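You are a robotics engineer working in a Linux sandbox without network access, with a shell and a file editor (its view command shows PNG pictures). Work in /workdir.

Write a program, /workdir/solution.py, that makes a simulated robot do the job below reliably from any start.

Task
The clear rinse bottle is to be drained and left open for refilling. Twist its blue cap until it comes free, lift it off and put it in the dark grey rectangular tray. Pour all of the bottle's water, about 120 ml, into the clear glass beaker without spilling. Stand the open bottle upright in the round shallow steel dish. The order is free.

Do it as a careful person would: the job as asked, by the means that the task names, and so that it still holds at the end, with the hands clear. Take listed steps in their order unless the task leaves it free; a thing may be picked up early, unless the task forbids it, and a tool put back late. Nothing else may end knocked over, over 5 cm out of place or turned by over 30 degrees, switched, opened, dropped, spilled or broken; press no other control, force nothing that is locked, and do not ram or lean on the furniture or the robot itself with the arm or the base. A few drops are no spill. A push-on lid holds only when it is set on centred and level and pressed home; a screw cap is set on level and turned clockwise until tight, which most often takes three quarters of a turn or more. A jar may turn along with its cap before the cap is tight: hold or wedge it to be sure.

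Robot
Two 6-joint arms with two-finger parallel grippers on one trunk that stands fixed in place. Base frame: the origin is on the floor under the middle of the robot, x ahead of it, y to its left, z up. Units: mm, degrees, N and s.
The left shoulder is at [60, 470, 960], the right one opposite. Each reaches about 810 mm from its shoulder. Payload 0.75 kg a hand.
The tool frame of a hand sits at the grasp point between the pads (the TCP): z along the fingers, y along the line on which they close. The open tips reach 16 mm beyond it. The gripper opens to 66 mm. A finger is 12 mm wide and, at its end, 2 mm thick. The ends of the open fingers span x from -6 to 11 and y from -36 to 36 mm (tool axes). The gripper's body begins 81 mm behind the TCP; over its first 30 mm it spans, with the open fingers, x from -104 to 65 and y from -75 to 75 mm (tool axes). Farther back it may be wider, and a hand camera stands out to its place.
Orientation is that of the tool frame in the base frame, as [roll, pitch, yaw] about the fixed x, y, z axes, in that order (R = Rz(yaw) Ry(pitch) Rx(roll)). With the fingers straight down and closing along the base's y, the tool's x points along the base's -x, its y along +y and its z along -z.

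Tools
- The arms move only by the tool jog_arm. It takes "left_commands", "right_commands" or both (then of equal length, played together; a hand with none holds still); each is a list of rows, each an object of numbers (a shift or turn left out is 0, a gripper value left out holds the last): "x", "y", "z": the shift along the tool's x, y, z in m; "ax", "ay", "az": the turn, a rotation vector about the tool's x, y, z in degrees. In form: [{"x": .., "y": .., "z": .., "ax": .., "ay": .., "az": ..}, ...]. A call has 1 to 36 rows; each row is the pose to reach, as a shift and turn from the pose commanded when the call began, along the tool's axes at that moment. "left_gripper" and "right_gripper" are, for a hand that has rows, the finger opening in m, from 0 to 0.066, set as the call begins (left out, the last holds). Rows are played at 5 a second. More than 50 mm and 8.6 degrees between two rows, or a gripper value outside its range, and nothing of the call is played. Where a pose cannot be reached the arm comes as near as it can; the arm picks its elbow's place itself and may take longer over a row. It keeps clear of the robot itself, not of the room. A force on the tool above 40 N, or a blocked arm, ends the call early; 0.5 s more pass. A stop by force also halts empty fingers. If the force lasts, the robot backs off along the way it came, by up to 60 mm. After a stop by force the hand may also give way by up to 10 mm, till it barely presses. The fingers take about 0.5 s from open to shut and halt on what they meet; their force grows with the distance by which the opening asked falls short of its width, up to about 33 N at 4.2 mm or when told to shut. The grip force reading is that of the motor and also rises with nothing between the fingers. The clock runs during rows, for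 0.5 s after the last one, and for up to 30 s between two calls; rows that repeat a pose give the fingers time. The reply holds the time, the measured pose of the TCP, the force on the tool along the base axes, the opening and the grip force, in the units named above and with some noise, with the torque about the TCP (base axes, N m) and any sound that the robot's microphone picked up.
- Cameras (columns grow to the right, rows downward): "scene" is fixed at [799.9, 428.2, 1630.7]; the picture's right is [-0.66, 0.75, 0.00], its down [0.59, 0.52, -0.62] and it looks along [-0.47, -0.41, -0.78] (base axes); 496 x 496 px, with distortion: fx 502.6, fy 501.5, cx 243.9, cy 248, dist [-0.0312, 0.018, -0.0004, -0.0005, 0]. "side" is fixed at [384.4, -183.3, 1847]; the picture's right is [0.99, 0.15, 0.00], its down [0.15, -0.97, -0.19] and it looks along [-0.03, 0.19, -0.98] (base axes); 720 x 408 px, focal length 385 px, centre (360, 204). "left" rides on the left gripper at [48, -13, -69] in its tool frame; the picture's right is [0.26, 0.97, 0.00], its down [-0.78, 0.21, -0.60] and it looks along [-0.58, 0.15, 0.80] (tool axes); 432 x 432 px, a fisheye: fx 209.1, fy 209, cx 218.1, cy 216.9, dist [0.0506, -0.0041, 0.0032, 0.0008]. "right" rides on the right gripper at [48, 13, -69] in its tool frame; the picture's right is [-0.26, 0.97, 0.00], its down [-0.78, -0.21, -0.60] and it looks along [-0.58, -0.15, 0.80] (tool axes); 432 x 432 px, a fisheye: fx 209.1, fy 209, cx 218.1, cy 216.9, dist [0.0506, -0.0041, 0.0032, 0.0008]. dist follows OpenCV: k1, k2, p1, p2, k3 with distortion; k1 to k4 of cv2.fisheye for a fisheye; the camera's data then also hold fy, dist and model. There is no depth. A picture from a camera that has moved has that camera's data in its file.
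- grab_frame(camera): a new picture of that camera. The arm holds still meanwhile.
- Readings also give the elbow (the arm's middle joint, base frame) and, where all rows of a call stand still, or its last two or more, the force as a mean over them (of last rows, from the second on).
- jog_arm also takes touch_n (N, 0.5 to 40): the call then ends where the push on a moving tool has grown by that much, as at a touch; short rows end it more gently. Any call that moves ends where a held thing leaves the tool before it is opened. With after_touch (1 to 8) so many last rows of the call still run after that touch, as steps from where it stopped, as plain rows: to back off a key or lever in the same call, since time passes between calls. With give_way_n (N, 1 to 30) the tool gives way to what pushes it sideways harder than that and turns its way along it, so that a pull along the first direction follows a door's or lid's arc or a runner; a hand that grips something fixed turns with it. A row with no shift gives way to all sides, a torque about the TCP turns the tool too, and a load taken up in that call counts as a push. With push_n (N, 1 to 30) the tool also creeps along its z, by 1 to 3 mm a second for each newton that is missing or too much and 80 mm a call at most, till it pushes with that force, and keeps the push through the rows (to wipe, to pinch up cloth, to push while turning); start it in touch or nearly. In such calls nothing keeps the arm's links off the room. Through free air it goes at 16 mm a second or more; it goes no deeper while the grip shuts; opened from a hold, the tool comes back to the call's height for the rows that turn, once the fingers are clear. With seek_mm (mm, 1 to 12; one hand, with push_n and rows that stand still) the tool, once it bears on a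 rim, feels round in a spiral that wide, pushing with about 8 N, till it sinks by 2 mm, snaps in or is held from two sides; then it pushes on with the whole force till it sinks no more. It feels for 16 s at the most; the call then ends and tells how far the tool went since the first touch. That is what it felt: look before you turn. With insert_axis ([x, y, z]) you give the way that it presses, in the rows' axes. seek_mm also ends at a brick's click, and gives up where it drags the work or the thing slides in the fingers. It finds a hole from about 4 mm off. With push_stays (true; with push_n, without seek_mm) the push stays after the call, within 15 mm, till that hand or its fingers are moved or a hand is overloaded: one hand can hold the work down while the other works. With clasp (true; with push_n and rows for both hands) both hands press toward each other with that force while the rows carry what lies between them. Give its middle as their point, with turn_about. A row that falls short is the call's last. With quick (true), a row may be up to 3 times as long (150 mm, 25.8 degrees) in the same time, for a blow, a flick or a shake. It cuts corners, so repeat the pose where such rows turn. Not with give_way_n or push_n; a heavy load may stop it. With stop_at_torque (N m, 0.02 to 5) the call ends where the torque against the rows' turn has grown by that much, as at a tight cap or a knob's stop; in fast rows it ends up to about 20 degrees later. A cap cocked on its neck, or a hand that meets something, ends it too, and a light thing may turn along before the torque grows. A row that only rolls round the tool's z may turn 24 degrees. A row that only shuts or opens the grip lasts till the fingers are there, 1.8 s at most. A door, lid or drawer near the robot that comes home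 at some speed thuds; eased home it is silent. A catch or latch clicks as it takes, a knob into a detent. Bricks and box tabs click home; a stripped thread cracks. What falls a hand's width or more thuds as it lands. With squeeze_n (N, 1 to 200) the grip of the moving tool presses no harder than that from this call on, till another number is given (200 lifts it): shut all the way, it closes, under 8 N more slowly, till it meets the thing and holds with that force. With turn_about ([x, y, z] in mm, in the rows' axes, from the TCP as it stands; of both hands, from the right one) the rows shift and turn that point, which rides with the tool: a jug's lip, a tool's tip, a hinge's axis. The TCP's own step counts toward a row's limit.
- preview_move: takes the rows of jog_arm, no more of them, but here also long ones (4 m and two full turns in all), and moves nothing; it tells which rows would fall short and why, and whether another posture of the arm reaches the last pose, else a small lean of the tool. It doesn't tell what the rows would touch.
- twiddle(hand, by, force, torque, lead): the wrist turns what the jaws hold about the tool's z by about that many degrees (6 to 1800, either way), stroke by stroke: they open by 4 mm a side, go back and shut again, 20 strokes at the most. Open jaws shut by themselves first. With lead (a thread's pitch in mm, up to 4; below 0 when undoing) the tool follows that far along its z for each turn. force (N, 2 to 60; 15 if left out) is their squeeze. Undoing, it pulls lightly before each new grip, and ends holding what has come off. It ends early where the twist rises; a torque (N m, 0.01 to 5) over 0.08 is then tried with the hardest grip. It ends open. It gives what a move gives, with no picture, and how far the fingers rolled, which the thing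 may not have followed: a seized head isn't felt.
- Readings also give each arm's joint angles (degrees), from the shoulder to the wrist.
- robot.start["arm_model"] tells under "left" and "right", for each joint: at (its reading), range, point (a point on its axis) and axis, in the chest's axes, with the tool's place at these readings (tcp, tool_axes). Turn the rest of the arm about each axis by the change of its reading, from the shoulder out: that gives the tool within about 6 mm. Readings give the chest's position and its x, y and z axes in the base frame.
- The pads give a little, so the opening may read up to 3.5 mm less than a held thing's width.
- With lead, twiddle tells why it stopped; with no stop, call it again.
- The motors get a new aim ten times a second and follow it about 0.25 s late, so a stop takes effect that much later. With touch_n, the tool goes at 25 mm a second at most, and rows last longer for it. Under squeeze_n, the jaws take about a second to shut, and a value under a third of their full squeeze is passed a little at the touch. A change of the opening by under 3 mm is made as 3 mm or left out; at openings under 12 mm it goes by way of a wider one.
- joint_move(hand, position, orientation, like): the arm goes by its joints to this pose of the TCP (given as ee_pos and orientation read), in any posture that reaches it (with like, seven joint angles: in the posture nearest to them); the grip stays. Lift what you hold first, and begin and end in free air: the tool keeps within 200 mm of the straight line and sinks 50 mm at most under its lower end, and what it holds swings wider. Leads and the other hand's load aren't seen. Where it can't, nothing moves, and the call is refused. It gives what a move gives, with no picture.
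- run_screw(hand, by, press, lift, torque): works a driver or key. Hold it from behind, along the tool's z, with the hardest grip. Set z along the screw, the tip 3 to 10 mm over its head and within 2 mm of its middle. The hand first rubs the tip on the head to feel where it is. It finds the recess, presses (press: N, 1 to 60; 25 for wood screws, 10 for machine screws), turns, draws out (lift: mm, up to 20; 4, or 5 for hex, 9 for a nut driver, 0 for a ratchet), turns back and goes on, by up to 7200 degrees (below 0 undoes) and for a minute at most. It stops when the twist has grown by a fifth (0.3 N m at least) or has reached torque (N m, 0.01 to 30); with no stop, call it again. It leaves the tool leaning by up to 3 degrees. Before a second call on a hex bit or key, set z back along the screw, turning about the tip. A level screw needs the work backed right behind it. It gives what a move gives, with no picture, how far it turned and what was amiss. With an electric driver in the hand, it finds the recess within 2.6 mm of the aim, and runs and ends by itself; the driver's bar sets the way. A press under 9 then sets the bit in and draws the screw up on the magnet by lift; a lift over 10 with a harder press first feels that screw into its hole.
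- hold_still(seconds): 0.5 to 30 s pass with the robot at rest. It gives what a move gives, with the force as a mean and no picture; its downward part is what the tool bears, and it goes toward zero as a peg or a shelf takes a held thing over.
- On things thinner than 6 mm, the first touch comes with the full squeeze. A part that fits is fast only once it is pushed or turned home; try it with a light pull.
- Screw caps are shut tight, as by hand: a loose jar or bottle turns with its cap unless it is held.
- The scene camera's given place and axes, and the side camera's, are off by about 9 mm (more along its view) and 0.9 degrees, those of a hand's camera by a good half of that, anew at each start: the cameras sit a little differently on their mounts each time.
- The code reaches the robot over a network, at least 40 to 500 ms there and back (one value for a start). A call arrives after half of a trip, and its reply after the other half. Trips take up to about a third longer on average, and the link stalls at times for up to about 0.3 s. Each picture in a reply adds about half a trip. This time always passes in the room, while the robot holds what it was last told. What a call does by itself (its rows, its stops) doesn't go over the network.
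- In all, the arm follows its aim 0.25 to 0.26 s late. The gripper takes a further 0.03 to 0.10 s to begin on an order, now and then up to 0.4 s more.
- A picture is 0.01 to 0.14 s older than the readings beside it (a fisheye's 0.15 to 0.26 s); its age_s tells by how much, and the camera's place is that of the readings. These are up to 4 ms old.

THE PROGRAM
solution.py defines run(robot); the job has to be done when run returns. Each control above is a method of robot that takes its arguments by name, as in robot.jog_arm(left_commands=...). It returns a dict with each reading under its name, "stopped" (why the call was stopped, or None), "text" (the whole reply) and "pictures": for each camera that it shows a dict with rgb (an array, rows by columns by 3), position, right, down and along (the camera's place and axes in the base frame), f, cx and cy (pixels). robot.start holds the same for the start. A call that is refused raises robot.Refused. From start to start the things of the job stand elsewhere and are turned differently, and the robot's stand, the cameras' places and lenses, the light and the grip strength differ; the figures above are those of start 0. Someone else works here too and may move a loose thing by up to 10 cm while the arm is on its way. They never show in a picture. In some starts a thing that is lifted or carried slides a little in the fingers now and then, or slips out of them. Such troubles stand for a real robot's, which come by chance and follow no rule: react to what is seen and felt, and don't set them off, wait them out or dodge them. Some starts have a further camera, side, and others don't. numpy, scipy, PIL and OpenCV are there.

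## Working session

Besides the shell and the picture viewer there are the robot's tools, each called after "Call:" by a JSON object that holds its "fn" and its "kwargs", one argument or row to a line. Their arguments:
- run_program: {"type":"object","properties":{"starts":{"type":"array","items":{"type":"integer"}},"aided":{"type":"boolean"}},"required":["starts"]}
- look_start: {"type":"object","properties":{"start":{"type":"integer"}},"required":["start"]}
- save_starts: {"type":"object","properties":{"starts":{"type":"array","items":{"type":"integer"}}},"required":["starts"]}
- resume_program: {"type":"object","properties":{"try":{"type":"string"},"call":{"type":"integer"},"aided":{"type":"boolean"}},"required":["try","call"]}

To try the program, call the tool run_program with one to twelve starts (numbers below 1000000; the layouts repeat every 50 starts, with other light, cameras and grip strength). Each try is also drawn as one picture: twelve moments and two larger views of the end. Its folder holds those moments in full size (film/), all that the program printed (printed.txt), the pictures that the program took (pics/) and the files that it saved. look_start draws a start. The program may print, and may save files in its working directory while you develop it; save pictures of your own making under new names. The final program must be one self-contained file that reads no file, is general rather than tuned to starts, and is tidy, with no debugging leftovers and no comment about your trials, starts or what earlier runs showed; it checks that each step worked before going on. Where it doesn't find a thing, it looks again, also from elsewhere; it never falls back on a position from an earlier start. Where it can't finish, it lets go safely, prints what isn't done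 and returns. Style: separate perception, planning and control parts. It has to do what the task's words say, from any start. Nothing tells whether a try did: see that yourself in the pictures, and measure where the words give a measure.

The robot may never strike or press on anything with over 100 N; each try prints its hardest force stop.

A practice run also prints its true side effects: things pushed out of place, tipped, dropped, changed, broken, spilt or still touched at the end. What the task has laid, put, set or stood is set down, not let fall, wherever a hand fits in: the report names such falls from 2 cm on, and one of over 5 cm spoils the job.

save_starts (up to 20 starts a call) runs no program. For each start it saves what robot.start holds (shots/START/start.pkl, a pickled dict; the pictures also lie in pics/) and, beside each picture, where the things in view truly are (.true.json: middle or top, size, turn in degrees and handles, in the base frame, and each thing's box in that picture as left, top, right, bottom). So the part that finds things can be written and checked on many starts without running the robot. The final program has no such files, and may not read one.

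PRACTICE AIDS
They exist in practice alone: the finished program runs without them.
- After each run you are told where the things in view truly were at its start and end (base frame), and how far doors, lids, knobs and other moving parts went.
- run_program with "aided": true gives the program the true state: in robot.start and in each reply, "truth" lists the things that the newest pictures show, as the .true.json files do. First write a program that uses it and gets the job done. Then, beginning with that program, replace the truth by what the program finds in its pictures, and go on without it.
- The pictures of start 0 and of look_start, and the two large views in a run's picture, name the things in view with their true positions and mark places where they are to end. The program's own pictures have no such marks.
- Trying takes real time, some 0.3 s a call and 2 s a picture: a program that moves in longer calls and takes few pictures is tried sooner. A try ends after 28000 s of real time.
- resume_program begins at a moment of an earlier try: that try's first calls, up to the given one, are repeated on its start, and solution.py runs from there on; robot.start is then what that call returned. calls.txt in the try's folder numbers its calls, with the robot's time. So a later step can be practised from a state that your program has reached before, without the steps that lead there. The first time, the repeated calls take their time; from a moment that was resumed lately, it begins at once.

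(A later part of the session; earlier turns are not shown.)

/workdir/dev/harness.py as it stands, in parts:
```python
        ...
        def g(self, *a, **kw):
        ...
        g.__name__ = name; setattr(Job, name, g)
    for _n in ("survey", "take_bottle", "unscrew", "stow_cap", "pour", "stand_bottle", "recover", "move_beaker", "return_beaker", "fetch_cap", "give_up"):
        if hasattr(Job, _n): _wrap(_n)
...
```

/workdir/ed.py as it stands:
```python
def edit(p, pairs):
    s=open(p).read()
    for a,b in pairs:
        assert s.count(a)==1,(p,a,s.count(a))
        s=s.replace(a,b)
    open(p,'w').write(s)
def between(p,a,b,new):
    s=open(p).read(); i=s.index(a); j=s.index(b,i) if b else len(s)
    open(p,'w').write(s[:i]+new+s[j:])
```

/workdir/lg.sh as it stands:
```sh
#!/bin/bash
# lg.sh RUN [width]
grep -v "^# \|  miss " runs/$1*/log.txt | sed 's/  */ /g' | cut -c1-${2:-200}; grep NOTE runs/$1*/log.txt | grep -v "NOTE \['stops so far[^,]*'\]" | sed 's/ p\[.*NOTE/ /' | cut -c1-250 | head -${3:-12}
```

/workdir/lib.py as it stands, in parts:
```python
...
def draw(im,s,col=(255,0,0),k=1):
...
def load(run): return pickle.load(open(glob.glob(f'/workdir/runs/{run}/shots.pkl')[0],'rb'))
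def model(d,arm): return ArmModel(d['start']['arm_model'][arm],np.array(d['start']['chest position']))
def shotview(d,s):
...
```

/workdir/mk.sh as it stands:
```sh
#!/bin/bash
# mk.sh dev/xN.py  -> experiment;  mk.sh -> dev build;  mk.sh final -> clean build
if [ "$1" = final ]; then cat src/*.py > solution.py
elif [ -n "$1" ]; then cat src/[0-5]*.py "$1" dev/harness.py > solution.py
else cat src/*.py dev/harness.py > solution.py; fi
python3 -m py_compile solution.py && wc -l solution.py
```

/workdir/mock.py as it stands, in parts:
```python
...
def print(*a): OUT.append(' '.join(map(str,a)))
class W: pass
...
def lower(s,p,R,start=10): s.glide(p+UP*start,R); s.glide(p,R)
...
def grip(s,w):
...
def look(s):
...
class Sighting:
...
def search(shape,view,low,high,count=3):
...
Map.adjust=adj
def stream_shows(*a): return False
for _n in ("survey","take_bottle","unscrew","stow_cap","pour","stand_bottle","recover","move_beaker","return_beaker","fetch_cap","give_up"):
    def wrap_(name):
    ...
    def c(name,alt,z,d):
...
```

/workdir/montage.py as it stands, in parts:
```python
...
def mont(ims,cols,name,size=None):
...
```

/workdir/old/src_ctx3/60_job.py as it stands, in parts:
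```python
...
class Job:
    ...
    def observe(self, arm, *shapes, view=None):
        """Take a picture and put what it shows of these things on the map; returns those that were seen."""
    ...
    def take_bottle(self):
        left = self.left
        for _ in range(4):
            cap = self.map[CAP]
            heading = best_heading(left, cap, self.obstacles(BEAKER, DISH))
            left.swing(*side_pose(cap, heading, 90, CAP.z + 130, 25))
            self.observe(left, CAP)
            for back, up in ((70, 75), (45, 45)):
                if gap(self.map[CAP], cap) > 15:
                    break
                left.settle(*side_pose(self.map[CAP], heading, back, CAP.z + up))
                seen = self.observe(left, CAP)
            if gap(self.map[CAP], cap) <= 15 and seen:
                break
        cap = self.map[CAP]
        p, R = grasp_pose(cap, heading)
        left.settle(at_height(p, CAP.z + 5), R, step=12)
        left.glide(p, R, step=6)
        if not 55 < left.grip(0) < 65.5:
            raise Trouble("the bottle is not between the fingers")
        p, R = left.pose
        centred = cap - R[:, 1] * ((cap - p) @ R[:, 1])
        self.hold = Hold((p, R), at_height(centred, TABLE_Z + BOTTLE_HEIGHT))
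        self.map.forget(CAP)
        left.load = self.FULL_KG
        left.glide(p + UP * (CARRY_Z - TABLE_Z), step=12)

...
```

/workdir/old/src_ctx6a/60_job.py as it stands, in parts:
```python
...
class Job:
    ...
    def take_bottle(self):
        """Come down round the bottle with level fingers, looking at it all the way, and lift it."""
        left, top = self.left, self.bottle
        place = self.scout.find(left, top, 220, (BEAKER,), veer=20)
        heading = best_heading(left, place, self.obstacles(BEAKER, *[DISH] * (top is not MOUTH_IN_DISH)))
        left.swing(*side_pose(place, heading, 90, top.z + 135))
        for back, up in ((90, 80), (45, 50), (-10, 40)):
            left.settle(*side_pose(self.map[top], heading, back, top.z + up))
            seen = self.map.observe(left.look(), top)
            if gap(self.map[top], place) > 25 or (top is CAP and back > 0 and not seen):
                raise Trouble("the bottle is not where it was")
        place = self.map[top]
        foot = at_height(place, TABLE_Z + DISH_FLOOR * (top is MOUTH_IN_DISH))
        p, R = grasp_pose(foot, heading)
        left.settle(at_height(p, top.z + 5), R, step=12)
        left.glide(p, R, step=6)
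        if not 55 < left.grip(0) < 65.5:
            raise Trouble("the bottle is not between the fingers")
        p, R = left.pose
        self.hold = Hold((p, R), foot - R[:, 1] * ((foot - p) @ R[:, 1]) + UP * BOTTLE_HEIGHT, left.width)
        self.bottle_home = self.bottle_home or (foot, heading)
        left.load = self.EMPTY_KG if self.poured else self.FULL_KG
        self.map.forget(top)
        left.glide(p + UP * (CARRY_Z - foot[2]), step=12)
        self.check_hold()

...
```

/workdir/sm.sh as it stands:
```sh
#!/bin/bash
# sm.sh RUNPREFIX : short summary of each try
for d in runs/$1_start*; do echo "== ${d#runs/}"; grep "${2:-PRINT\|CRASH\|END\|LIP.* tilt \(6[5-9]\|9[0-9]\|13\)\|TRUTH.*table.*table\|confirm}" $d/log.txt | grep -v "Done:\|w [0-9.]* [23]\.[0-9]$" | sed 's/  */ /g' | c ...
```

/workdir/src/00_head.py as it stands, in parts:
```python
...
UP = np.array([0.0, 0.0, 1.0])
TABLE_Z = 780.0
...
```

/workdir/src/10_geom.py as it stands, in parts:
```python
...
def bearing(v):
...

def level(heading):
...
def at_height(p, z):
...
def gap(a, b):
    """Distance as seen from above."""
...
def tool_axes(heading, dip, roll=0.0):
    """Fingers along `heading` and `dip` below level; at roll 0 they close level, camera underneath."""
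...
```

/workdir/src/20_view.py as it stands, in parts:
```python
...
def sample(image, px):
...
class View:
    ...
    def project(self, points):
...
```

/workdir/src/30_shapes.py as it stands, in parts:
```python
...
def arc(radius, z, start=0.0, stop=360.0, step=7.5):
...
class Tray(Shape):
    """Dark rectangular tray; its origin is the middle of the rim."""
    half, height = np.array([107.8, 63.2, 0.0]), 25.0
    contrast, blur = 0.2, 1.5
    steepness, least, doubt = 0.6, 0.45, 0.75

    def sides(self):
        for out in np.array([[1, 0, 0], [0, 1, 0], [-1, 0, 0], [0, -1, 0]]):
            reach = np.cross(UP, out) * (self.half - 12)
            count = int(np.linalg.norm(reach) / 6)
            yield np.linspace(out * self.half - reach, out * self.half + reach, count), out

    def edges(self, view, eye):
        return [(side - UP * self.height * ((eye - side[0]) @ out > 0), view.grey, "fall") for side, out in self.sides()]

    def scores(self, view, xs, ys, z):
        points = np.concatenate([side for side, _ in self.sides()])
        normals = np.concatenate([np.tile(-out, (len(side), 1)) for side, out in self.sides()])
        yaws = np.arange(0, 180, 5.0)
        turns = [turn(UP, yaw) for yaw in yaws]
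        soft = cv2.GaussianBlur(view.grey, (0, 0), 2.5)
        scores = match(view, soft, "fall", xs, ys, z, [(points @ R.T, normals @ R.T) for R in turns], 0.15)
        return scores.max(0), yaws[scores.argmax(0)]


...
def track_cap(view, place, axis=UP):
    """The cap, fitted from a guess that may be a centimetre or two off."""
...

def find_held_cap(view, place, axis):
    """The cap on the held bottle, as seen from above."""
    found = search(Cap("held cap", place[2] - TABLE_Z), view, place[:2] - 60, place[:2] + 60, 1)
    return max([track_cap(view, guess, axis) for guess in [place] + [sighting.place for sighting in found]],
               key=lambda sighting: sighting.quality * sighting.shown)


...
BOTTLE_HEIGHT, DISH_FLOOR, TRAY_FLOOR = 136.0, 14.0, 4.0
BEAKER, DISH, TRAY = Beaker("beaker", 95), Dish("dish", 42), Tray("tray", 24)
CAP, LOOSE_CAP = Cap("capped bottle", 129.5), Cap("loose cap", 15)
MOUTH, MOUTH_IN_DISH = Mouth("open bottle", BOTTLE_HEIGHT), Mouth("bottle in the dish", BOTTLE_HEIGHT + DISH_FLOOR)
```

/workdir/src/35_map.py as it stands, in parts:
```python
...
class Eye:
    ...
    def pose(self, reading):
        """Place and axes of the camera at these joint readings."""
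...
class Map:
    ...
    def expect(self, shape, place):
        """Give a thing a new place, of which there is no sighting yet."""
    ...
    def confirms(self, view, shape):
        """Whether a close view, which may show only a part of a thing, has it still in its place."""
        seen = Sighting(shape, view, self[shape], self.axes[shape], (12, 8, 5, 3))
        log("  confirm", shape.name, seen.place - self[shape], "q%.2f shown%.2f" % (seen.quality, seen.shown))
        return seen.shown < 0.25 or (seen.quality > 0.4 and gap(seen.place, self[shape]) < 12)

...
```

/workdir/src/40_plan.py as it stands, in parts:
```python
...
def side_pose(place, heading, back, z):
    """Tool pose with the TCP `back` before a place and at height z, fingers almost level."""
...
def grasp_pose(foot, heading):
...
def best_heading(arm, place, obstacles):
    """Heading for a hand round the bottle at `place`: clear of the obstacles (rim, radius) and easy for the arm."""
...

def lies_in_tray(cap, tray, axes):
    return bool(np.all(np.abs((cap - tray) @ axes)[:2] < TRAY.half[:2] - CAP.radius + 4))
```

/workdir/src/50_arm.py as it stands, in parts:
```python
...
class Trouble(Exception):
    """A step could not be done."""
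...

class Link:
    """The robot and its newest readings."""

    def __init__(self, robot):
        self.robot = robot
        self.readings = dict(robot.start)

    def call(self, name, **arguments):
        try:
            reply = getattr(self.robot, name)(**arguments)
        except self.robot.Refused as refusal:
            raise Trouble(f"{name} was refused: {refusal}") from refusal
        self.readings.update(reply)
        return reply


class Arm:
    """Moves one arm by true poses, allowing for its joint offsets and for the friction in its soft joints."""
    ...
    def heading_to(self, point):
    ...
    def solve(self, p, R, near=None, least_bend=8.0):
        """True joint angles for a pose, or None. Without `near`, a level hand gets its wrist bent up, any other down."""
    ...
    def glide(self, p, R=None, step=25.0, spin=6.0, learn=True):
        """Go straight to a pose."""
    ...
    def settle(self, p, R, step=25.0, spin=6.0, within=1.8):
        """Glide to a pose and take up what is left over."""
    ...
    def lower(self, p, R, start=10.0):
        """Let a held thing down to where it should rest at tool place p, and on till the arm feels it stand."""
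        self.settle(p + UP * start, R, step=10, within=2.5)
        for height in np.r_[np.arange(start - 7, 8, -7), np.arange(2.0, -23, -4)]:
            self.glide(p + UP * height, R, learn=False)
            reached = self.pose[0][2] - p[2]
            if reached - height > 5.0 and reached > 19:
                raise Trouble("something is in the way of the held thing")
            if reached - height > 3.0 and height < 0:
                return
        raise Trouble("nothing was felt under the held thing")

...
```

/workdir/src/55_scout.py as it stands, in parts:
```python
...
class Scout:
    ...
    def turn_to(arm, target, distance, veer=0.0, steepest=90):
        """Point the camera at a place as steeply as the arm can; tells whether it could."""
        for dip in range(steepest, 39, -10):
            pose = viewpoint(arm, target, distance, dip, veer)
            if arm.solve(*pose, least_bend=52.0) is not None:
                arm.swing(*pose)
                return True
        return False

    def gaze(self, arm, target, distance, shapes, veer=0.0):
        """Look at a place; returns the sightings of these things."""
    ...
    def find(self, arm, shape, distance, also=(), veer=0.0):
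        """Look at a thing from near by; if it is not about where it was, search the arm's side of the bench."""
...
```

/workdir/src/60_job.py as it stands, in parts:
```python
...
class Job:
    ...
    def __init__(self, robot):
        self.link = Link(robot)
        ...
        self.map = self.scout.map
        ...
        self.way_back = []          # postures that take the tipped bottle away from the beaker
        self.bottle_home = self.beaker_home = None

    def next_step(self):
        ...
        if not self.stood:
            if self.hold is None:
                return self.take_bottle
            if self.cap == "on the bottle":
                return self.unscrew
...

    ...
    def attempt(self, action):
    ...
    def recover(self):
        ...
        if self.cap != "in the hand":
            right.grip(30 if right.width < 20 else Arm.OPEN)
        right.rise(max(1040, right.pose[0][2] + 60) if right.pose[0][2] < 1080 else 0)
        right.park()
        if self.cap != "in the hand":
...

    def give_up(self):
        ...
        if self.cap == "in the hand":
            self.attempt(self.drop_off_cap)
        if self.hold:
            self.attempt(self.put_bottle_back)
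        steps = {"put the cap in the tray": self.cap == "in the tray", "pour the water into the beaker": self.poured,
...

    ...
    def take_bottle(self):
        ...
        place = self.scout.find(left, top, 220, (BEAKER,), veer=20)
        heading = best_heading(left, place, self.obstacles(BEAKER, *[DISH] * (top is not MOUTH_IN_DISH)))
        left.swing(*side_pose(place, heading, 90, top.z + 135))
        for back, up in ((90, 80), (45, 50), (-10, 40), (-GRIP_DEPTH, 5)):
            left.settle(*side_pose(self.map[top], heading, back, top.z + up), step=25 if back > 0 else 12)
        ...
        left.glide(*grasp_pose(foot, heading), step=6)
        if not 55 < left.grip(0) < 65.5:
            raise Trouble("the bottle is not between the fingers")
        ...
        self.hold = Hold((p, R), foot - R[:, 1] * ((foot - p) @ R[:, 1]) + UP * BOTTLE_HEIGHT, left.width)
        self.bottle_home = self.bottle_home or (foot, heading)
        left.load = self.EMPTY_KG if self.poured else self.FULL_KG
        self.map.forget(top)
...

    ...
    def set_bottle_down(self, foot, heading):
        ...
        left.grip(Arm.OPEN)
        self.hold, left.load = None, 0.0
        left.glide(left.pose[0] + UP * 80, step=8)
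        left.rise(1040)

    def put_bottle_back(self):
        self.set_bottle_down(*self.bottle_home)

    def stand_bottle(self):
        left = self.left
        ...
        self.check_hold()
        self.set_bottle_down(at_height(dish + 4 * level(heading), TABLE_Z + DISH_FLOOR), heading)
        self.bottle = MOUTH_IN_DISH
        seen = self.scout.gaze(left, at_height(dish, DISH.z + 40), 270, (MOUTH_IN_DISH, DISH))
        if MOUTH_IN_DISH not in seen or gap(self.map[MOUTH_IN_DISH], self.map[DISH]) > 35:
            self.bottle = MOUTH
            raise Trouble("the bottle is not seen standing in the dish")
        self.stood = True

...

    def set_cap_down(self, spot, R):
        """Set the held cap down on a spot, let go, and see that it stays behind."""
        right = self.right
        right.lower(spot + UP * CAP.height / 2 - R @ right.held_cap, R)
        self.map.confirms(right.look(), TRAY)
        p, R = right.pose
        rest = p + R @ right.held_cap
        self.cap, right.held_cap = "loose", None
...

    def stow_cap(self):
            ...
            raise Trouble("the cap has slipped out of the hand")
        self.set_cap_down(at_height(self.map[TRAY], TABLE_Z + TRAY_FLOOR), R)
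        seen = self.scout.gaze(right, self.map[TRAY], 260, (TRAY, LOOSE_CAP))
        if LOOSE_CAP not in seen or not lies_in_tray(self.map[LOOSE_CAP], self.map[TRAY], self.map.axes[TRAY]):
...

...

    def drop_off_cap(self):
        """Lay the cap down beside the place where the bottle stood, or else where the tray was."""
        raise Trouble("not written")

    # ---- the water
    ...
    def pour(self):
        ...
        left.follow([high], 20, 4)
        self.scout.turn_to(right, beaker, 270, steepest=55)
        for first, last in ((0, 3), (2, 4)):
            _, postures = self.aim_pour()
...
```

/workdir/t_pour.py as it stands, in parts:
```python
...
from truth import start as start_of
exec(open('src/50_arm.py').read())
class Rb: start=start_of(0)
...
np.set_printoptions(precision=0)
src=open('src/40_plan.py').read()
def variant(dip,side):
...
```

```bash
cd /workdir && ./sm.sh 023 "confirm" 70 9; ./sm.sh 023 "LIP.* tilt \(6[5-9]\|9[0-9]\|13\)\|TRUTH.*table.*table" 110 5
```

```text
== 023_start12
 confirm capped bottle [ 1.6 -0.5 -0.1] q0.78 shown1.00
 confirm capped bottle [-0.1 2.5 -2.2] q0.46 shown0.75
 confirm tray [-1.3 1.7 1.7] q1.00 shown0.57
== 023_start13
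 confirm capped bottle [ 3.8 -1.7 1.4] q0.74 shown1.00
 confirm capped bottle [ 3.3 -2.2 0.7] q0.50 shown0.73
 confirm tray [2.3 1.6 1.5] q1.00 shown0.46
== 023_start14
 confirm capped bottle [ 0.7 -0.9 0.4] q0.73 shown1.00
 confirm capped bottle [ 0.2 -1.5 0.9] q0.37 shown0.66
 confirm capped bottle [ 1.2 -0.5 0. ] q0.73 shown1.00
 confirm capped bottle [-0.1 -1.7 -0.3] q0.37 shown0.64
 confirm capped bottle [ 1.2 -0.7 0.2] q0.73 shown1.00
 confirm capped bottle [ 1. -1.1 0.8] q0.39 shown0.64
 confirm capped bottle [ 1.1 0. -0.5] q0.73 shown1.00
 confirm capped bottle [ 0.9 -0.6 0.2] q0.36 shown0.64
 confirm capped bottle [ 0.9 -0.7 0.5] q0.73 shown1.00
== 023_start15
 confirm capped bottle [ 1.8 -1. 1.1] q0.73 shown1.00
 confirm capped bottle [-2.7 -1.7 1.3] q0.31 shown0.61
 confirm capped bottle [ 1.1 -0.3 1. ] q0.76 shown1.00
 confirm capped bottle [-2.9 -0.5 -1.2] q0.35 shown0.59
 confirm capped bottle [ 1.2 -0.5 0.2] q0.75 shown1.00
 confirm capped bottle [-3.2 -1.8 -0.4] q0.36 shown0.63
 confirm capped bottle [ 1.2 -0.6 0.5] q0.76 shown1.00
 confirm capped bottle [-1.5 -1.3 0.6] q0.40 shown0.61
 confirm tray [-0.3 -0.8 0.6] q1.00 shown0.37
== 023_start16
 confirm capped bottle [ 1.9 -1.4 1.1] q0.76 shown1.00
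 confirm capped bottle [ 3.1 -1. 1.3] q0.35 shown0.71
 confirm capped bottle [ 1.3 -1.8 1.9] q0.72 shown1.00
 confirm capped bottle [ 2.1 -1.7 1.1] q0.44 shown0.71
 confirm tray [3.5 0.7 1.4] q1.00 shown0.37
== 023_start17
 confirm capped bottle [-0.6 0.8 1.6] q0.74 shown1.00
 confirm capped bottle [-2.3 1.4 -4.1] q0.30 shown0.73
 confirm capped bottle [-0.1 0.5 2.2] q0.78 shown1.00
 confirm capped bottle [ 0. -0.6 0.1] q0.38 shown0.64
 confirm capped bottle [-0.3 0.2 2.4] q0.79 shown1.00
 confirm capped bottle [ 0.6 -0.3 0.6] q0.47 shown0.66
 confirm tray [-0.8 2.5 2.3] q1.00 shown0.41
 confirm beaker [-0.2 0.6 0.4] q0.90 shown0.83
== 023_start18
 confirm capped bottle [-0.2 -0.1 1.3] q0.70 shown1.00
 confirm capped bottle [-1.2 -1.7 1.3] q0.36 shown0.68
 confirm capped bottle [ 0.1 -0.6 1.2] q0.71 shown1.00
 confirm capped bottle [-1.8 -1.5 0.2] q0.27 shown0.71
 confirm capped bottle [ 0.3 -0.1 1.2] q0.70 shown1.00
 confirm capped bottle [-1.7 -1.4 0.7] q0.32 shown0.66
 confirm capped bottle [0.1 0.2 0.5] q0.75 shown1.00
 confirm capped bottle [-2.6 -0.2 -0.8] q0.36 shown0.64
 confirm capped bottle [0.1 0.4 1.1] q0.75 shown1.00
== 023_start8
 confirm capped bottle [0.4 0.3 0.9] q0.79 shown1.00
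 confirm capped bottle [-4.4 3.1 -6.4] q0.45 shown0.85
 confirm capped bottle [ 0.4 0. -0.6] q0.79 shown1.00
 confirm capped bottle [-3.5 3.3 -6.7] q0.34 shown0.86
 confirm capped bottle [ 0.2 -0.1 0. ] q0.78 shown1.00
 confirm capped bottle [-4.7 4.6 -7. ] q0.15 shown0.81
 confirm capped bottle [ 0.3 0.5 -0.4] q0.82 shown1.00
 confirm capped bottle [-4. 4.6 -7.4] q0.25 shown0.83
 confirm capped bottle [ 0.1 0.2 -0.4] q0.74 shown1.00
== 023_start12
 LIP 101 tilt 67 68 fwd/side/up [-12.7 1.1 49.4] mouth err [-9. 5.4 1.7]
 LIP 104 tilt 91 92 fwd/side/up [-10.7 -3.2 27.3] mouth err [-7.5 5.8 1. ]
 LIP 108 tilt 134 135 fwd/side/up [-8.8 -6.4 26.5] mouth err [-6. 5.5 0.7]
== 023_start13
 LIP 93 tilt 67 67 fwd/side/up [-8.9 -1.2 44.5] mouth err [-0.7 -8.6 0.6]
 LIP 96 tilt 92 92 fwd/side/up [-6.8 -3.5 28. ] mouth err [ 0.8 -8.4 -0.7]
 LIP 100 tilt 135 135 fwd/side/up [-6.1 -4.6 29.3] mouth err [ 1.4 -8.9 1.4]
== 023_start14
== 023_start15
 LIP 155 tilt 66 67 fwd/side/up [-11.7 -6. 52.2] mouth err [ 1.2 -4.2 2.2]
 LIP 158 tilt 90 91 fwd/side/up [-8.8 -9.2 39.5] mouth err [ 2.2 -4.7 1.2]
 LIP 162 tilt 133 134 fwd/side/up [-6.1 -9.4 25.2] mouth err [ 0.9 -4.4 2.4]
== 023_start16
 LIP 116 tilt 67 68 fwd/side/up [-11.1 -2.1 50.5] mouth err [ 3.9 -5.6 0.2]
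 LIP 119 tilt 92 92 fwd/side/up [-7.3 -6. 26. ] mouth err [ 7.5 -4.9 0.9]
 LIP 123 tilt 135 135 fwd/side/up [-3.9 -6.4 30.2] mouth err [ 8.3 -4.1 2.1]
== 023_start17
 TRUTH 143 lab beaker table [515. -37. 831.] -> table [515. -35. 827.] tilt 0 w 61.8 31.6
 LIP 160 tilt 67 68 fwd/side/up [-12.1 -3.1 50.6] mouth err [-0.8 1.4 0.9]
 LIP 163 tilt 92 92 fwd/side/up [-10.3 -7.2 27.9] mouth err [ 1.1 1.8 -0.5]
 LIP 167 tilt 135 135 fwd/side/up [-7.7 -7.4 26.3] mouth err [0.8 1.8 0.9]
== 023_start18
== 023_start8
 LIP 204 tilt 66 65 fwd/side/up [-13.1 -2.8 58.7] mouth err [-0.3 -6.9 3.3]
 LIP 207 tilt 90 89 fwd/side/up [-7.4 -1.7 54.3] mouth err [ 2.7 -2.1 0.8]
 LIP 211 tilt 133 132 fwd/side/up [-6.6 -2.7 25.6] mouth err [ 2.6 -3.1 2.6]
```

```bash
cd /workdir && cat > t_near.py <<'E'
from lib import *
ims=[]
for n in (8,16,12,13,14,15,17,18):
    run=f'023_start{n}'; d=load(run); S=[s for s in d['shots'] if s['step']=='take_bottle']; T={}
    for s in d['shots'][::-1]: T.update(s['truth'])
    v=shotview(d,S[2]); c=at_height(T['cap']['centre'],CAP.z); a=max(search(CAP,v,c[:2]-40,c[:2]+40,1)+[track_cap(v,c)],key=lambda g:g.quality)
    v=shotview(d,S[4]); g=Sighting(CAP,v,a.place,np.eye(3),(12,8,5,3))
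    print(run,len(S),'q%.2f sh%.2f'%(a.quality,a.shown),'|',g.place-a.place,'q%.2f sh%.2f'%(g.quality,g.shown))
    im=v.rgb.copy(); draw(im,g); ims.append(im)
mont(ims,4,'view/a.png')
E
python3 t_near.py
```

```text
023_start8 26 q0.81 sh1.00 | [-4.8  2.5 -7.6] q0.40 sh0.80
023_start16 10 q0.87 sh1.00 | [ 3.8 -1.9  0.8] q0.33 sh0.71
023_start12 5 q0.80 sh1.00 | [-0.6  1.8 -3.3] q0.45 sh0.76
023_start13 5 q0.78 sh1.00 | [ 2.2 -2.1 -0. ] q0.49 sh0.73
023_start14 25 q0.83 sh1.00 | [ 1.4 -1.4  1. ] q0.36 sh0.66
023_start15 20 q0.78 sh1.00 | [-0.9 -2.6  0.1] q0.38 sh0.63
023_start17 15 q0.81 sh1.00 | [-2.   1.9 -4.8] q0.23 sh0.73
023_start18 25 q0.86 sh1.00 | [-1.8 -2.1  1.8] q0.35 sh0.68
```

View /workdir/view/a.png

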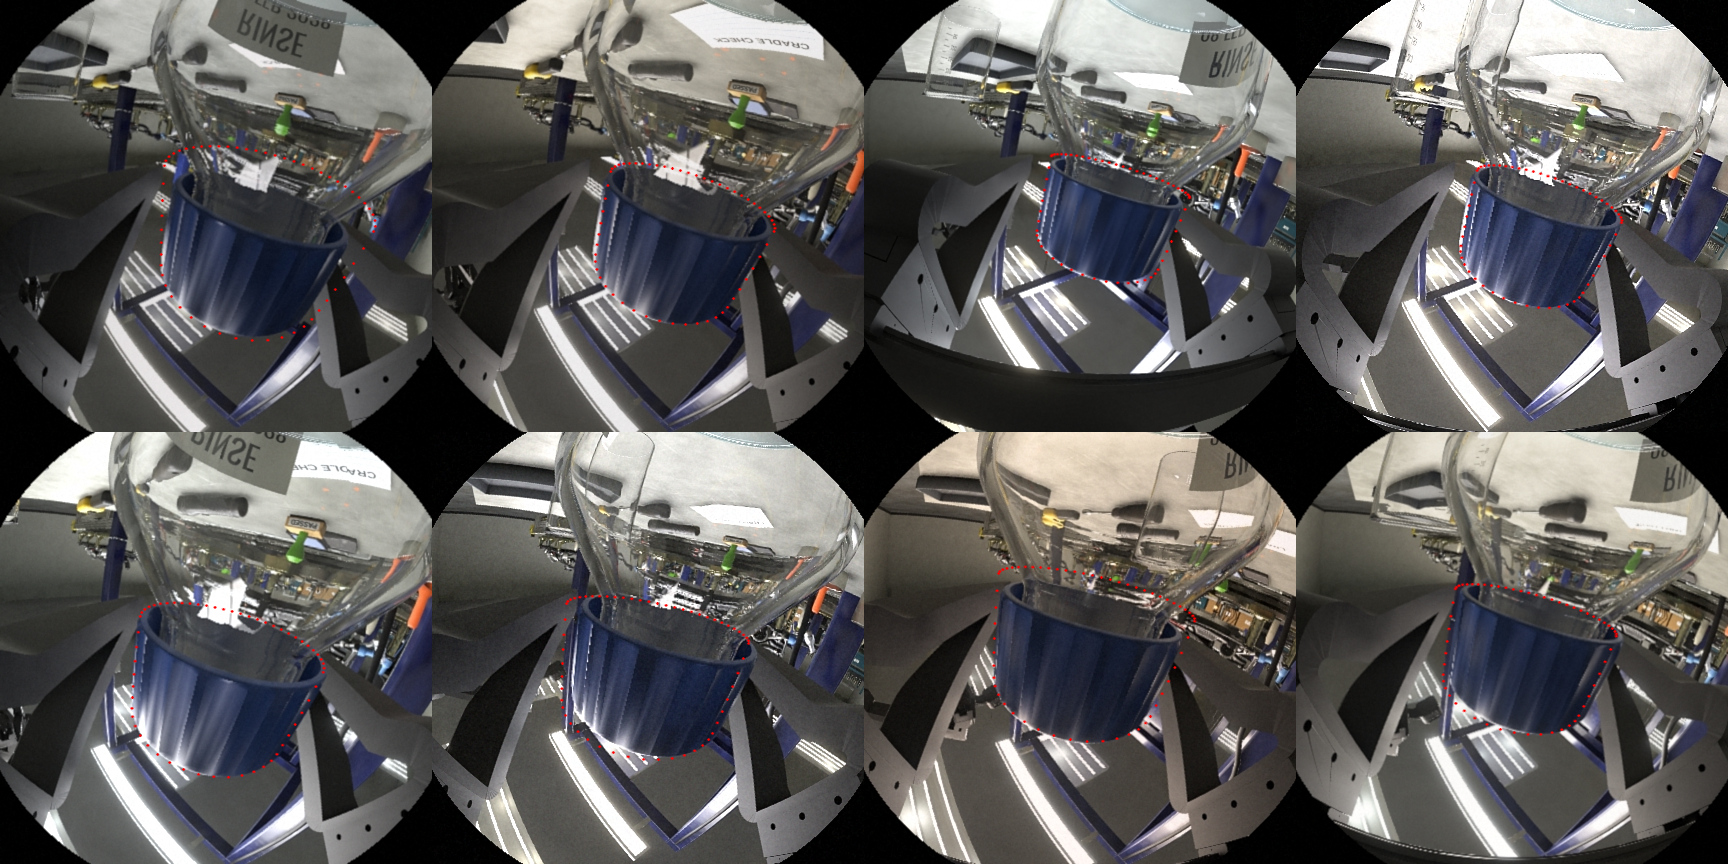

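```bash
cd /workdir && python3 - <<'E'
from ed import *
edit('src/30_shapes.py',[("def find_held_cap(","""def cap_shows(view, place):
    \"\"\"Whether the picture is blue where the cap's near wall should be.\"\"\"
    facing = bearing(view.origin - place)
    wall = np.concatenate([arc(CAP.radius, z, facing - 30, facing + 30) for z in (-6, 0, 6)])
    px = view.project(place + wall)
    share = np.mean(100 * sample(view.blue, px) > 0.15 * np.exp(sample(view.grey, px)))
    log("  confirm blue", share)
    return share > 0.5


def find_held_cap(""")])
between('src/60_job.py',"        for back, up in ((90, 80)","        if not 55 < left.grip(0)","""        for back, up in ((90, 80), (45, 50), (-10, 40)):
            left.settle(*side_pose(self.map[top], heading, back, top.z + up))
            view = left.look()
            there = self.map.observe(view, top) or top is not CAP or self.map.confirms(view, top)
            if not there or gap(self.map[top], place) > 25:
                raise Trouble("the bottle is not where it was")
        foot = at_height(self.map[top], TABLE_Z + DISH_FLOOR * (top is MOUTH_IN_DISH))
        p, R = grasp_pose(foot, heading)
        left.settle(at_height(p, top.z + 5), R, step=12)
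        if top is CAP and not cap_shows(left.look(), self.map[top]):
            raise Trouble("the bottle is not where it was")
        left.glide(p, R, step=6)
""")
edit('mock.py',[("def stream_shows(*a): return False","def stream_shows(*a): return False\ndef cap_shows(view,place): return np.linalg.norm(place-W.pos['cap'])<20")])
E
cat > t_near.py <<'E'
from lib import *
def log(*a): print(*a[1:],end=' ')
for n in (8,16,12,13,14,15,17,18):
    run=f'023_start{n}'; d=load(run); S=[s for s in d['shots'] if s['step']=='take_bottle']; T={}
    for s in d['shots'][::-1]: T.update(s['truth'])
    v=shotview(d,S[2]); c=at_height(T['cap']['centre'],CAP.z); a=max(search(CAP,v,c[:2]-40,c[:2]+40,1)+[track_cap(v,c)],key=lambda g:g.quality)
    v=shotview(d,S[4]); cap_shows(v,a.place); px=v.project(a.place+arc(23,0,bearing(v.origin-a.place)-30,bearing(v.origin-a.place)+30))
    print(np.round(100*sample(v.blue,px)/np.exp(sample(v.grey,px)),1),end=' | ')
    for dv in ([50,0,0],[0,50,0],[0,-50,0],[30,-40,0]): cap_shows(v,a.place+dv)
    print()
E
python3 t_near.py; ./lg.sh 023_start8 150 | grep -v "seen\|confirm\|FOLD\|cap" | head -40; grep -B8 "left the tool" runs/023_start8/log.txt | cut -c1-260 | grep "^#"
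```

```text
STEP survey 0 0.0
STEP take_bottle 20 38.1
 TRUTH 34 lab bottle table [505. 18. 848.] -> left [ 16.2 -0.7 -22.8] tilt 0 w 62.1 66.0
 TRUTH 35 lab bottle left [ 16.2 -0.7 -22.8] -> left [ 60.7 -1.1 -15.7] tilt 1 w 38.4 66.0
PRINT 36 take_bottle: the left arm was stopped in row 6 (left hand): the held thing left the tool
STEP recover 36 65.8
 TRUTH 41 lab bottle left [ 60.7 -1.1 -15.7] -> table [504. 19. 848.] tilt 0 w 66.0 66.0
STEP take_bottle 43 80.3
PRINT 57 take_bottle: the bottle is not where it was
STEP recover 57 99.9
STEP take_bottle 64 114.3
PRINT 79 take_bottle: the bottle is not where it was
STEP recover 79 137.4
STEP take_bottle 86 151.6
PRINT 97 take_bottle: the bottle is not where it was
STEP recover 97 167.7
STEP take_bottle 104 182.0
 TRUTH 120 lab bottle table [504. 19. 848.] -> left [ 13.5 -1.2 -22.6] tilt 0 w 62.1 66.0
STEP unscrew 121 213.8
 TRUTH 128 lab bottle left [ 13.5 -1.2 -22.6] -> left [ 18. -0.4 -24.5] tilt 3 w 61.2 66.0
STEP pour 174 346.2
 TRUTH 176 lab bottle left [ 18. -0.4 -24.5] -> left [ 20.2 -0.6 -30.2] tilt 4 w 60.3 66.0
STEP move_beaker 178 356.1
 TRUTH 185 lab beaker table [ 471. -213. 827.] -> table [ 469. -217. 828.] tilt 0 w 60.3 2.1
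 TRUTH 186 lab beaker table [ 469. -217. 828.] -> table [ 471. -216. 845.] tilt 1 w 60.3 2.1
 TRUTH 187 lab beaker table [ 471. -216. 845.] -> table [ 404. -107. 839.] tilt 1 w 60.3 2.1
 TRUTH 188 lab beaker table [ 404. -107. 839.] -> table [ 403. -109. 833.] tilt 1 w 60.3 2.1
 TRUTH 189 lab beaker table [ 403. -109. 833.] -> table [ 403. -108. 828.] tilt 0 w 60.3 2.1
STEP pour 196 393.6
 LIP 200 tilt 51 50 fwd/side/up [-13.5 -7.4 118.6] mouth err [-0.3 -8.5 5.8]
 refit open bottle q0.71 miss [-7.8 -6.4 -8.3] left over [-4.5 -4.7 -0.6] mouth [-55.9 -0. -50.2] slid 8.9
 rim [-0.5 -0.3 1. ] mouth q0.71
 LIP 202 tilt 61 61 fwd/side/up [-19.4 -3.9 52.9] mouth err [ -3.2 -13.1 6.2]
 refit open bottle q0.94 miss [ 8.7 -0.9 1.4] left over [ 1. -0.7 0.3] mouth [-48.5 -0. -49.1] slid 8.9
 rim [-0.9 -0.6 0.9] mouth q0.94
 LIP 204 tilt 66 65 fwd/side/up [-13.1 -2.8 58.7] mouth err [-0.3 -6.9 3.3]
 refit open bottle q0.85 miss [ 6. -0.8 2. ] left over [ 0.7 -0.7 0.2] mouth [-43.4 -0. -47.3] slid 8.9
 rim [-0.1 -0.3 0.5] mouth q0.85
 LIP 207 tilt 90 89 fwd/side/up [-7.4 -1.7 54.3] mouth err [ 2.7 -2.1 0.8]
 LIP 211 tilt 133 132 fwd/side/up [-6.6 -2.7 25.6] mouth err [ 2.6 -3.1 2.6]
# 31 jog_arm  56.2  l n9 p[519.4 -1.5 907.4] q[45.6 40.0 0.0 91.2 -1.3 -27.8 0.1] F[-0.3 1.5 -2.6] w66.0 g0.1 
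# 32 grab_frame left   
# 33 jog_arm  60.8  l n17 p[518.6 -0.8 853.5] q[45.6 47.1 0.0 90.5 -1.1 -34.2 -0.1] F[2.0 -0.7 -0.9] w66.0 g0.1 
# 34 jog_arm  62.4  l n3 p[518.6 -0.7 853.6] q[45.6 47.1 0.0 90.5 -1.1 -34.2 -0.1] F[0.9 -1.4 0.1] w62.1 g33.2 
# 35 jog_arm  64.9  l n18 p[519.6 -0.7 898.1] q[45.5 41.4 0.0 91.4 -1.0 -30.1 0.0] F[-3.1 3.1 0.1] w38.4 g32.8 NOTE ['stopped in row 6 (left hand): the held thing left the tool; the commanded pose is now the measured one']
# 36 joint_move  65.8  l n0 p[519.7 -0.8 898.2] q[45.5 41.4 0.0 91.4 -1.0 -30.1 0.0] F[-5.8 6.5 -0.1] w38.4 g33.0 Traceback (most recent call last):
  File "/workdir/t_near.py", line 7, in <module>
    v=shotview(d,S[4]); cap_shows(v,a.place); px=v.project(a.place+arc(23,0,bearing(v.origin-a.place)-30,bearing(v.origin-a.place)+30))
                        ~~~~~~~~~^^^^^^^^^^^
  File "/workdir/src/30_shapes.py", line 207, in cap_shows
    log("  confirm blue", share)
    ^^^
NameError: name 'log' is not defined
```

```bash
cd /workdir && echo "def log(*a): print(*a[1:],end=' ')" >> lib.py && python3 t_near.py; grep -A12 "^# 36 " runs/023_start8/log.txt | cut -c1-200 | grep "^#"; grep "left the tool" runs/016_start8/log.txt | cut -c1-200
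```

```text
1.0 [0.6 0.5 0.5 0.3 0.4 0.3 0.2 0.3] | 0.3333333333333333 0.0 0.25 0.375 
0.875 [0.5 0.5 0.5 0.4 0.3 0.2 0.2 0.2] | 0.3333333333333333 0.041666666666666664 0.20833333333333334 0.20833333333333334 
1.0 [0.5 0.6 0.5 0.5 0.5 0.4 0.5 0.5] | 0.6666666666666666 0.125 0.25 0.7083333333333334 
1.0 [0.5 0.5 0.5 0.4 0.4 0.3 0.3 0.4] | 0.5833333333333334 0.041666666666666664 0.3333333333333333 0.3333333333333333 
0.8333333333333334 [0.5 0.5 0.5 0.3 0.2 0.2 0.1 0.2] | 0.3333333333333333 0.041666666666666664 0.375 0.08333333333333333 
0.875 [0.5 0.5 0.5 0.3 0.3 0.3 0.3 0.3] | 0.4583333333333333 0.0 0.5 0.25 
1.0 [0.4 0.4 0.4 0.3 0.4 0.3 0.4 0.3] | 0.4166666666666667 0.041666666666666664 0.5 0.3333333333333333 
0.9583333333333334 [0.2 0.4 0.5 0.4 0.4 0.4 0.4 0.2] | 0.4166666666666667 0.041666666666666664 0.4583333333333333 0.3333333333333333 
# 36 joint_move  65.8  l n0 p[519.7 -0.8 898.2] q[45.5 41.4 0.0 91.4 -1.0 -30.1 0.0] F[-5.8 6.5 -0.1] w38.4 g33.0 
# 37 hold_still  67.5  
# 38 jog_arm  68.8  r n3 p[398.3 -321.8 1094.9] q[23.5 2.7 0.0 80.0 0.2 97.9 19.8] F[3.2 1.5 3.6] w66.0 g0.0 
# 39 joint_move  69.7  r n0 p[400.2 -326.3 1095.0] q[22.8 2.7 0.0 80.0 0.3 97.9 19.8] F[8.1 3.1 2.2] w66.0 g0.0 
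# 40 jog_arm  71.0  r n3 p[400.2 -326.5 1095.2] q[22.7 2.7 0.0 80.0 0.3 97.9 19.8] F[6.9 4.4 2.2] w66.0 g0.1 
# 41 jog_arm  72.6  l n3 p[520.7 -1.8 901.9] q[45.5 41.3 0.0 91.2 -0.9 -30.5 0.0] F[-2.4 1.1 -3.1] w66.0 g0.1 
# 42 jog_arm  77.2  l n19 p[522.5 -0.6 1033.3] q[45.5 27.5 0.0 87.0 0.3 -12.7 -1.3] F[9.7 -8.5 0.9] w66.0 g0.0 
# 43 joint_move  80.3  l n0 p[399.2 302.0 1088.2] q[27.0 5.6 0.0 77.7 -1.2 99.0 26.5] F[2.0 -1.4 -7.6] w66.0 g0.2 
# 35 jog_arm  63.6  l n19 p[362.0 -149.8 978.6] q[63.9 37.3 0.0 80.5 -2.1 -15.2 1.0] F[-3.0 3.5 -1.6] w0.0 g25.7 NOTE ['heard: thud', 'stopped in row 17 (left hand): the held thing left the tool; the 
PRINT 36 unscrew: the left arm was stopped: stopped in row 17 (left hand): the held thing left the tool; the commanded pose is now the measured one
# 60 jog_arm  108.2  l n18 p[383.5 -136.2 967.5] q[61.8 38.1 0.0 81.9 -1.8 -18.0 0.7] F[-0.9 2.2 -0.4] w0.0 g24.3 NOTE ['stopped in row 13 (left hand): the held thing left the tool; the commanded pose
PRINT 61 take_bottle: the left arm was stopped: stopped in row 13 (left hand): the held thing left the tool; the commanded pose is now the measured one
```

```bash
cd /workdir && python3 - <<'E'
from ed import *
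edit('src/30_shapes.py',[("    return share > 0.5","    return share > 0.6")])
edit('src/30_shapes.py',[("    half, height = np.array([107.8, 63.2, 0.0]), 25.0\n","    half, radius, height = np.array([107.8, 63.2, 0.0]), 125.0, 25.0\n")])
edit('src/40_plan.py',[("def lies_in_tray","""def free_spot(arm, obstacles):
    \"\"\"The place on the bench before an arm that is farthest from the obstacles (rim, radius).\"\"\"
    side = np.sign(arm.model.shoulder[1])
    spots = [np.array([x, side * y, TABLE_Z]) for x in (360, 400, 440) for y in range(0, 421, 30)]
    return max(spots, key=lambda spot: min((gap(spot, rim) - radius for rim, radius in obstacles), default=0))


def lies_in_tray""")])
edit('src/50_arm.py',[("class Link:",'''class Blocked(Trouble):
    """A held thing met something before it was down."""


class Link:'''),
('raise Trouble("something is in the way of the held thing")','raise Blocked("something is in the way of the held thing")')])
edit('src/60_job.py',[
("        self.bottle_home = self.beaker_home = None\n","        self.beaker_home = None     # where the beaker belongs, while it stands elsewhere\n        self.dish_moved = False\n"),
("""            if self.hold is None:
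                return self.take_bottle
""","""            if self.dish_moved:
                return self.find_dish
            if self.hold is None:
                return self.take_bottle
"""),
("        self.bottle_home = self.bottle_home or (foot, heading)\n",""),
("self.attempt(self.put_bottle_back)","self.attempt(self.put_bottle_aside)"),
("""        self.set_bottle_down(at_height(dish + 4 * level(heading), TABLE_Z + DISH_FLOOR), heading)
        self.bottle = MOUTH_IN_DISH
""","""        try:
            self.set_bottle_down(at_height(dish + 4 * level(heading), TABLE_Z + DISH_FLOOR), heading)
        except Blocked:
            self.dish_moved = True
            raise
        self.bottle = MOUTH_IN_DISH
"""),
("""            self.bottle = MOUTH
            raise Trouble("the bottle is not seen standing in the dish")
""","""            self.dish_moved = True
            raise Trouble("the bottle is not seen standing in the dish")
"""),
])
between('src/60_job.py',"    def put_bottle_back","    def stand_bottle",'''    def put_bottle_aside(self):
        """Stand the bottle on a free part of the bench."""
        obstacles = self.obstacles(BEAKER, DISH, TRAY, LOOSE_CAP)
        spot = free_spot(self.left, obstacles)
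        self.set_bottle_down(spot, best_heading(self.left, spot, obstacles))
        self.map.expect(self.bottle, at_height(spot, self.bottle.z))

    def find_dish(self):
        """Look for the dish anew, with the hand camera clear, and see whether the bottle stands in it."""
        if self.hold:
            self.put_bottle_aside()
        dish = self.scout.find(self.left, DISH, 270)
        seen = self.scout.gaze(self.left, at_height(dish, DISH.z + 40), 270, (MOUTH_IN_DISH,), veer=20)
        self.stood = bool(seen) and gap(self.map[MOUTH_IN_DISH], dish) < 35
        self.dish_moved = False

''')
edit('src/60_job.py',[("        self.bottle = MOUTH_IN_DISH\n",""),
("self.obstacles(BEAKER, *[DISH] * (top is not MOUTH_IN_DISH))","self.obstacles(BEAKER, DISH)"),
("at_height(self.map[top], TABLE_Z + DISH_FLOOR * (top is MOUTH_IN_DISH))","at_height(self.map[top], TABLE_Z)"),
('''    def set_cap_down(self, spot, R):
        """Set the held cap down on a spot, let go, and see that it stays behind."""
        right = self.right
        right.lower(spot + UP * CAP.height / 2 - R @ right.held_cap, R)
        self.map.confirms(right.look(), TRAY)
        p, R = right.pose
''','''    def lower_cap(self, spot, R):
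        self.right.lower(spot + UP * CAP.height / 2 - R @ self.right.held_cap, R)

    def release_cap(self):
        """Let go of the cap where it rests, and see that it stays behind."""
        right = self.right
        p, R = right.pose
'''),
('''        self.set_cap_down(at_height(self.map[TRAY], TABLE_Z + TRAY_FLOOR), R)
''','''        self.lower_cap(at_height(self.map[TRAY], TABLE_Z + TRAY_FLOOR), R)
        if not self.map.confirms(right.look(), TRAY):
            raise Trouble("the tray is not where it was")
        self.release_cap()
'''),
("self.attempt(self.drop_off_cap)","self.attempt(self.put_cap_aside)"),
('''    def drop_off_cap(self):
        """Lay the cap down beside the place where the bottle stood, or else where the tray was."""
        raise Trouble("not written")
''','''    def put_cap_aside(self):
        """Lay the cap on a free part of the bench."""
        spot = free_spot(self.right, self.obstacles(BEAKER, DISH, TRAY, MOUTH))
        R = tool_axes(self.right.heading_to(spot), 80)
        self.right.glide(at_height(spot, 980), R)
        self.lower_cap(spot, R)
        self.release_cap()
'''),
("""        self.scout.turn_to(right, beaker, 270, steepest=55)
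""","""        if not self.scout.turn_to(right, beaker, 270, steepest=55):
            raise Trouble("the right camera cannot be brought to watch the beaker")
"""),
])
edit('src/55_scout.py',[("            if arm.solve(*pose, least_bend=52.0) is not None:\n","            if arm.solve(*pose, least_bend=52.0) is not None:\n")])
edit('src/35_map.py',[("seen = Sighting(shape, view, self[shape], self.axes[shape], (12, 8, 5, 3))","seen = Sighting(shape, view, self[shape], self.axes[shape], (12, 8, 5, 3))")])
edit('mock.py',[('"fetch_cap","give_up"','"fetch_cap","give_up","find_dish"')])
edit('dev/harness.py',[('"fetch_cap", "give_up"','"fetch_cap", "give_up", "find_dish"')])
E
grep -n "least_bend=52" src/*; (python3 mock.py $(seq 0 24) > /tmp/m1.txt 2>&1 & python3 mock.py $(seq 25 49) > /tmp/m2.txt 2>&1; wait); cat /tmp/m1.txt /tmp/m2.txt | cut -c1-300 | head -30; ./mk.sh
```

```text
src/55_scout.py:18:            if arm.solve(*pose, least_bend=52.0) is not None:
1684 solution.py
```

```bash
cd /workdir && python3 - <<'E'
from ed import *
edit('src/60_job.py',[
("""        self.set_bottle_down(spot, best_heading(self.left, spot, obstacles))
        self.map.expect(self.bottle, at_height(spot, self.bottle.z))
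""","""        self.set_bottle_down(spot, best_heading(self.left, spot, obstacles))
"""),
("""        self.hold, left.load = None, 0.0
        left.glide(left.pose[0] + UP * 80, step=8)
""","""        self.hold, left.load = None, 0.0
        self.map.expect(self.bottle, at_height(foot, self.bottle.z))
        left.glide(left.pose[0] + UP * 80, step=8)
"""),
("""            right.grip(30 if right.width < 20 else Arm.OPEN)
""","""            right.grip(30 if right.width < 20 else Arm.OPEN)
            right.load = 0.0
"""),
])
E
./mk.sh
```

```text
1685 solution.py
```

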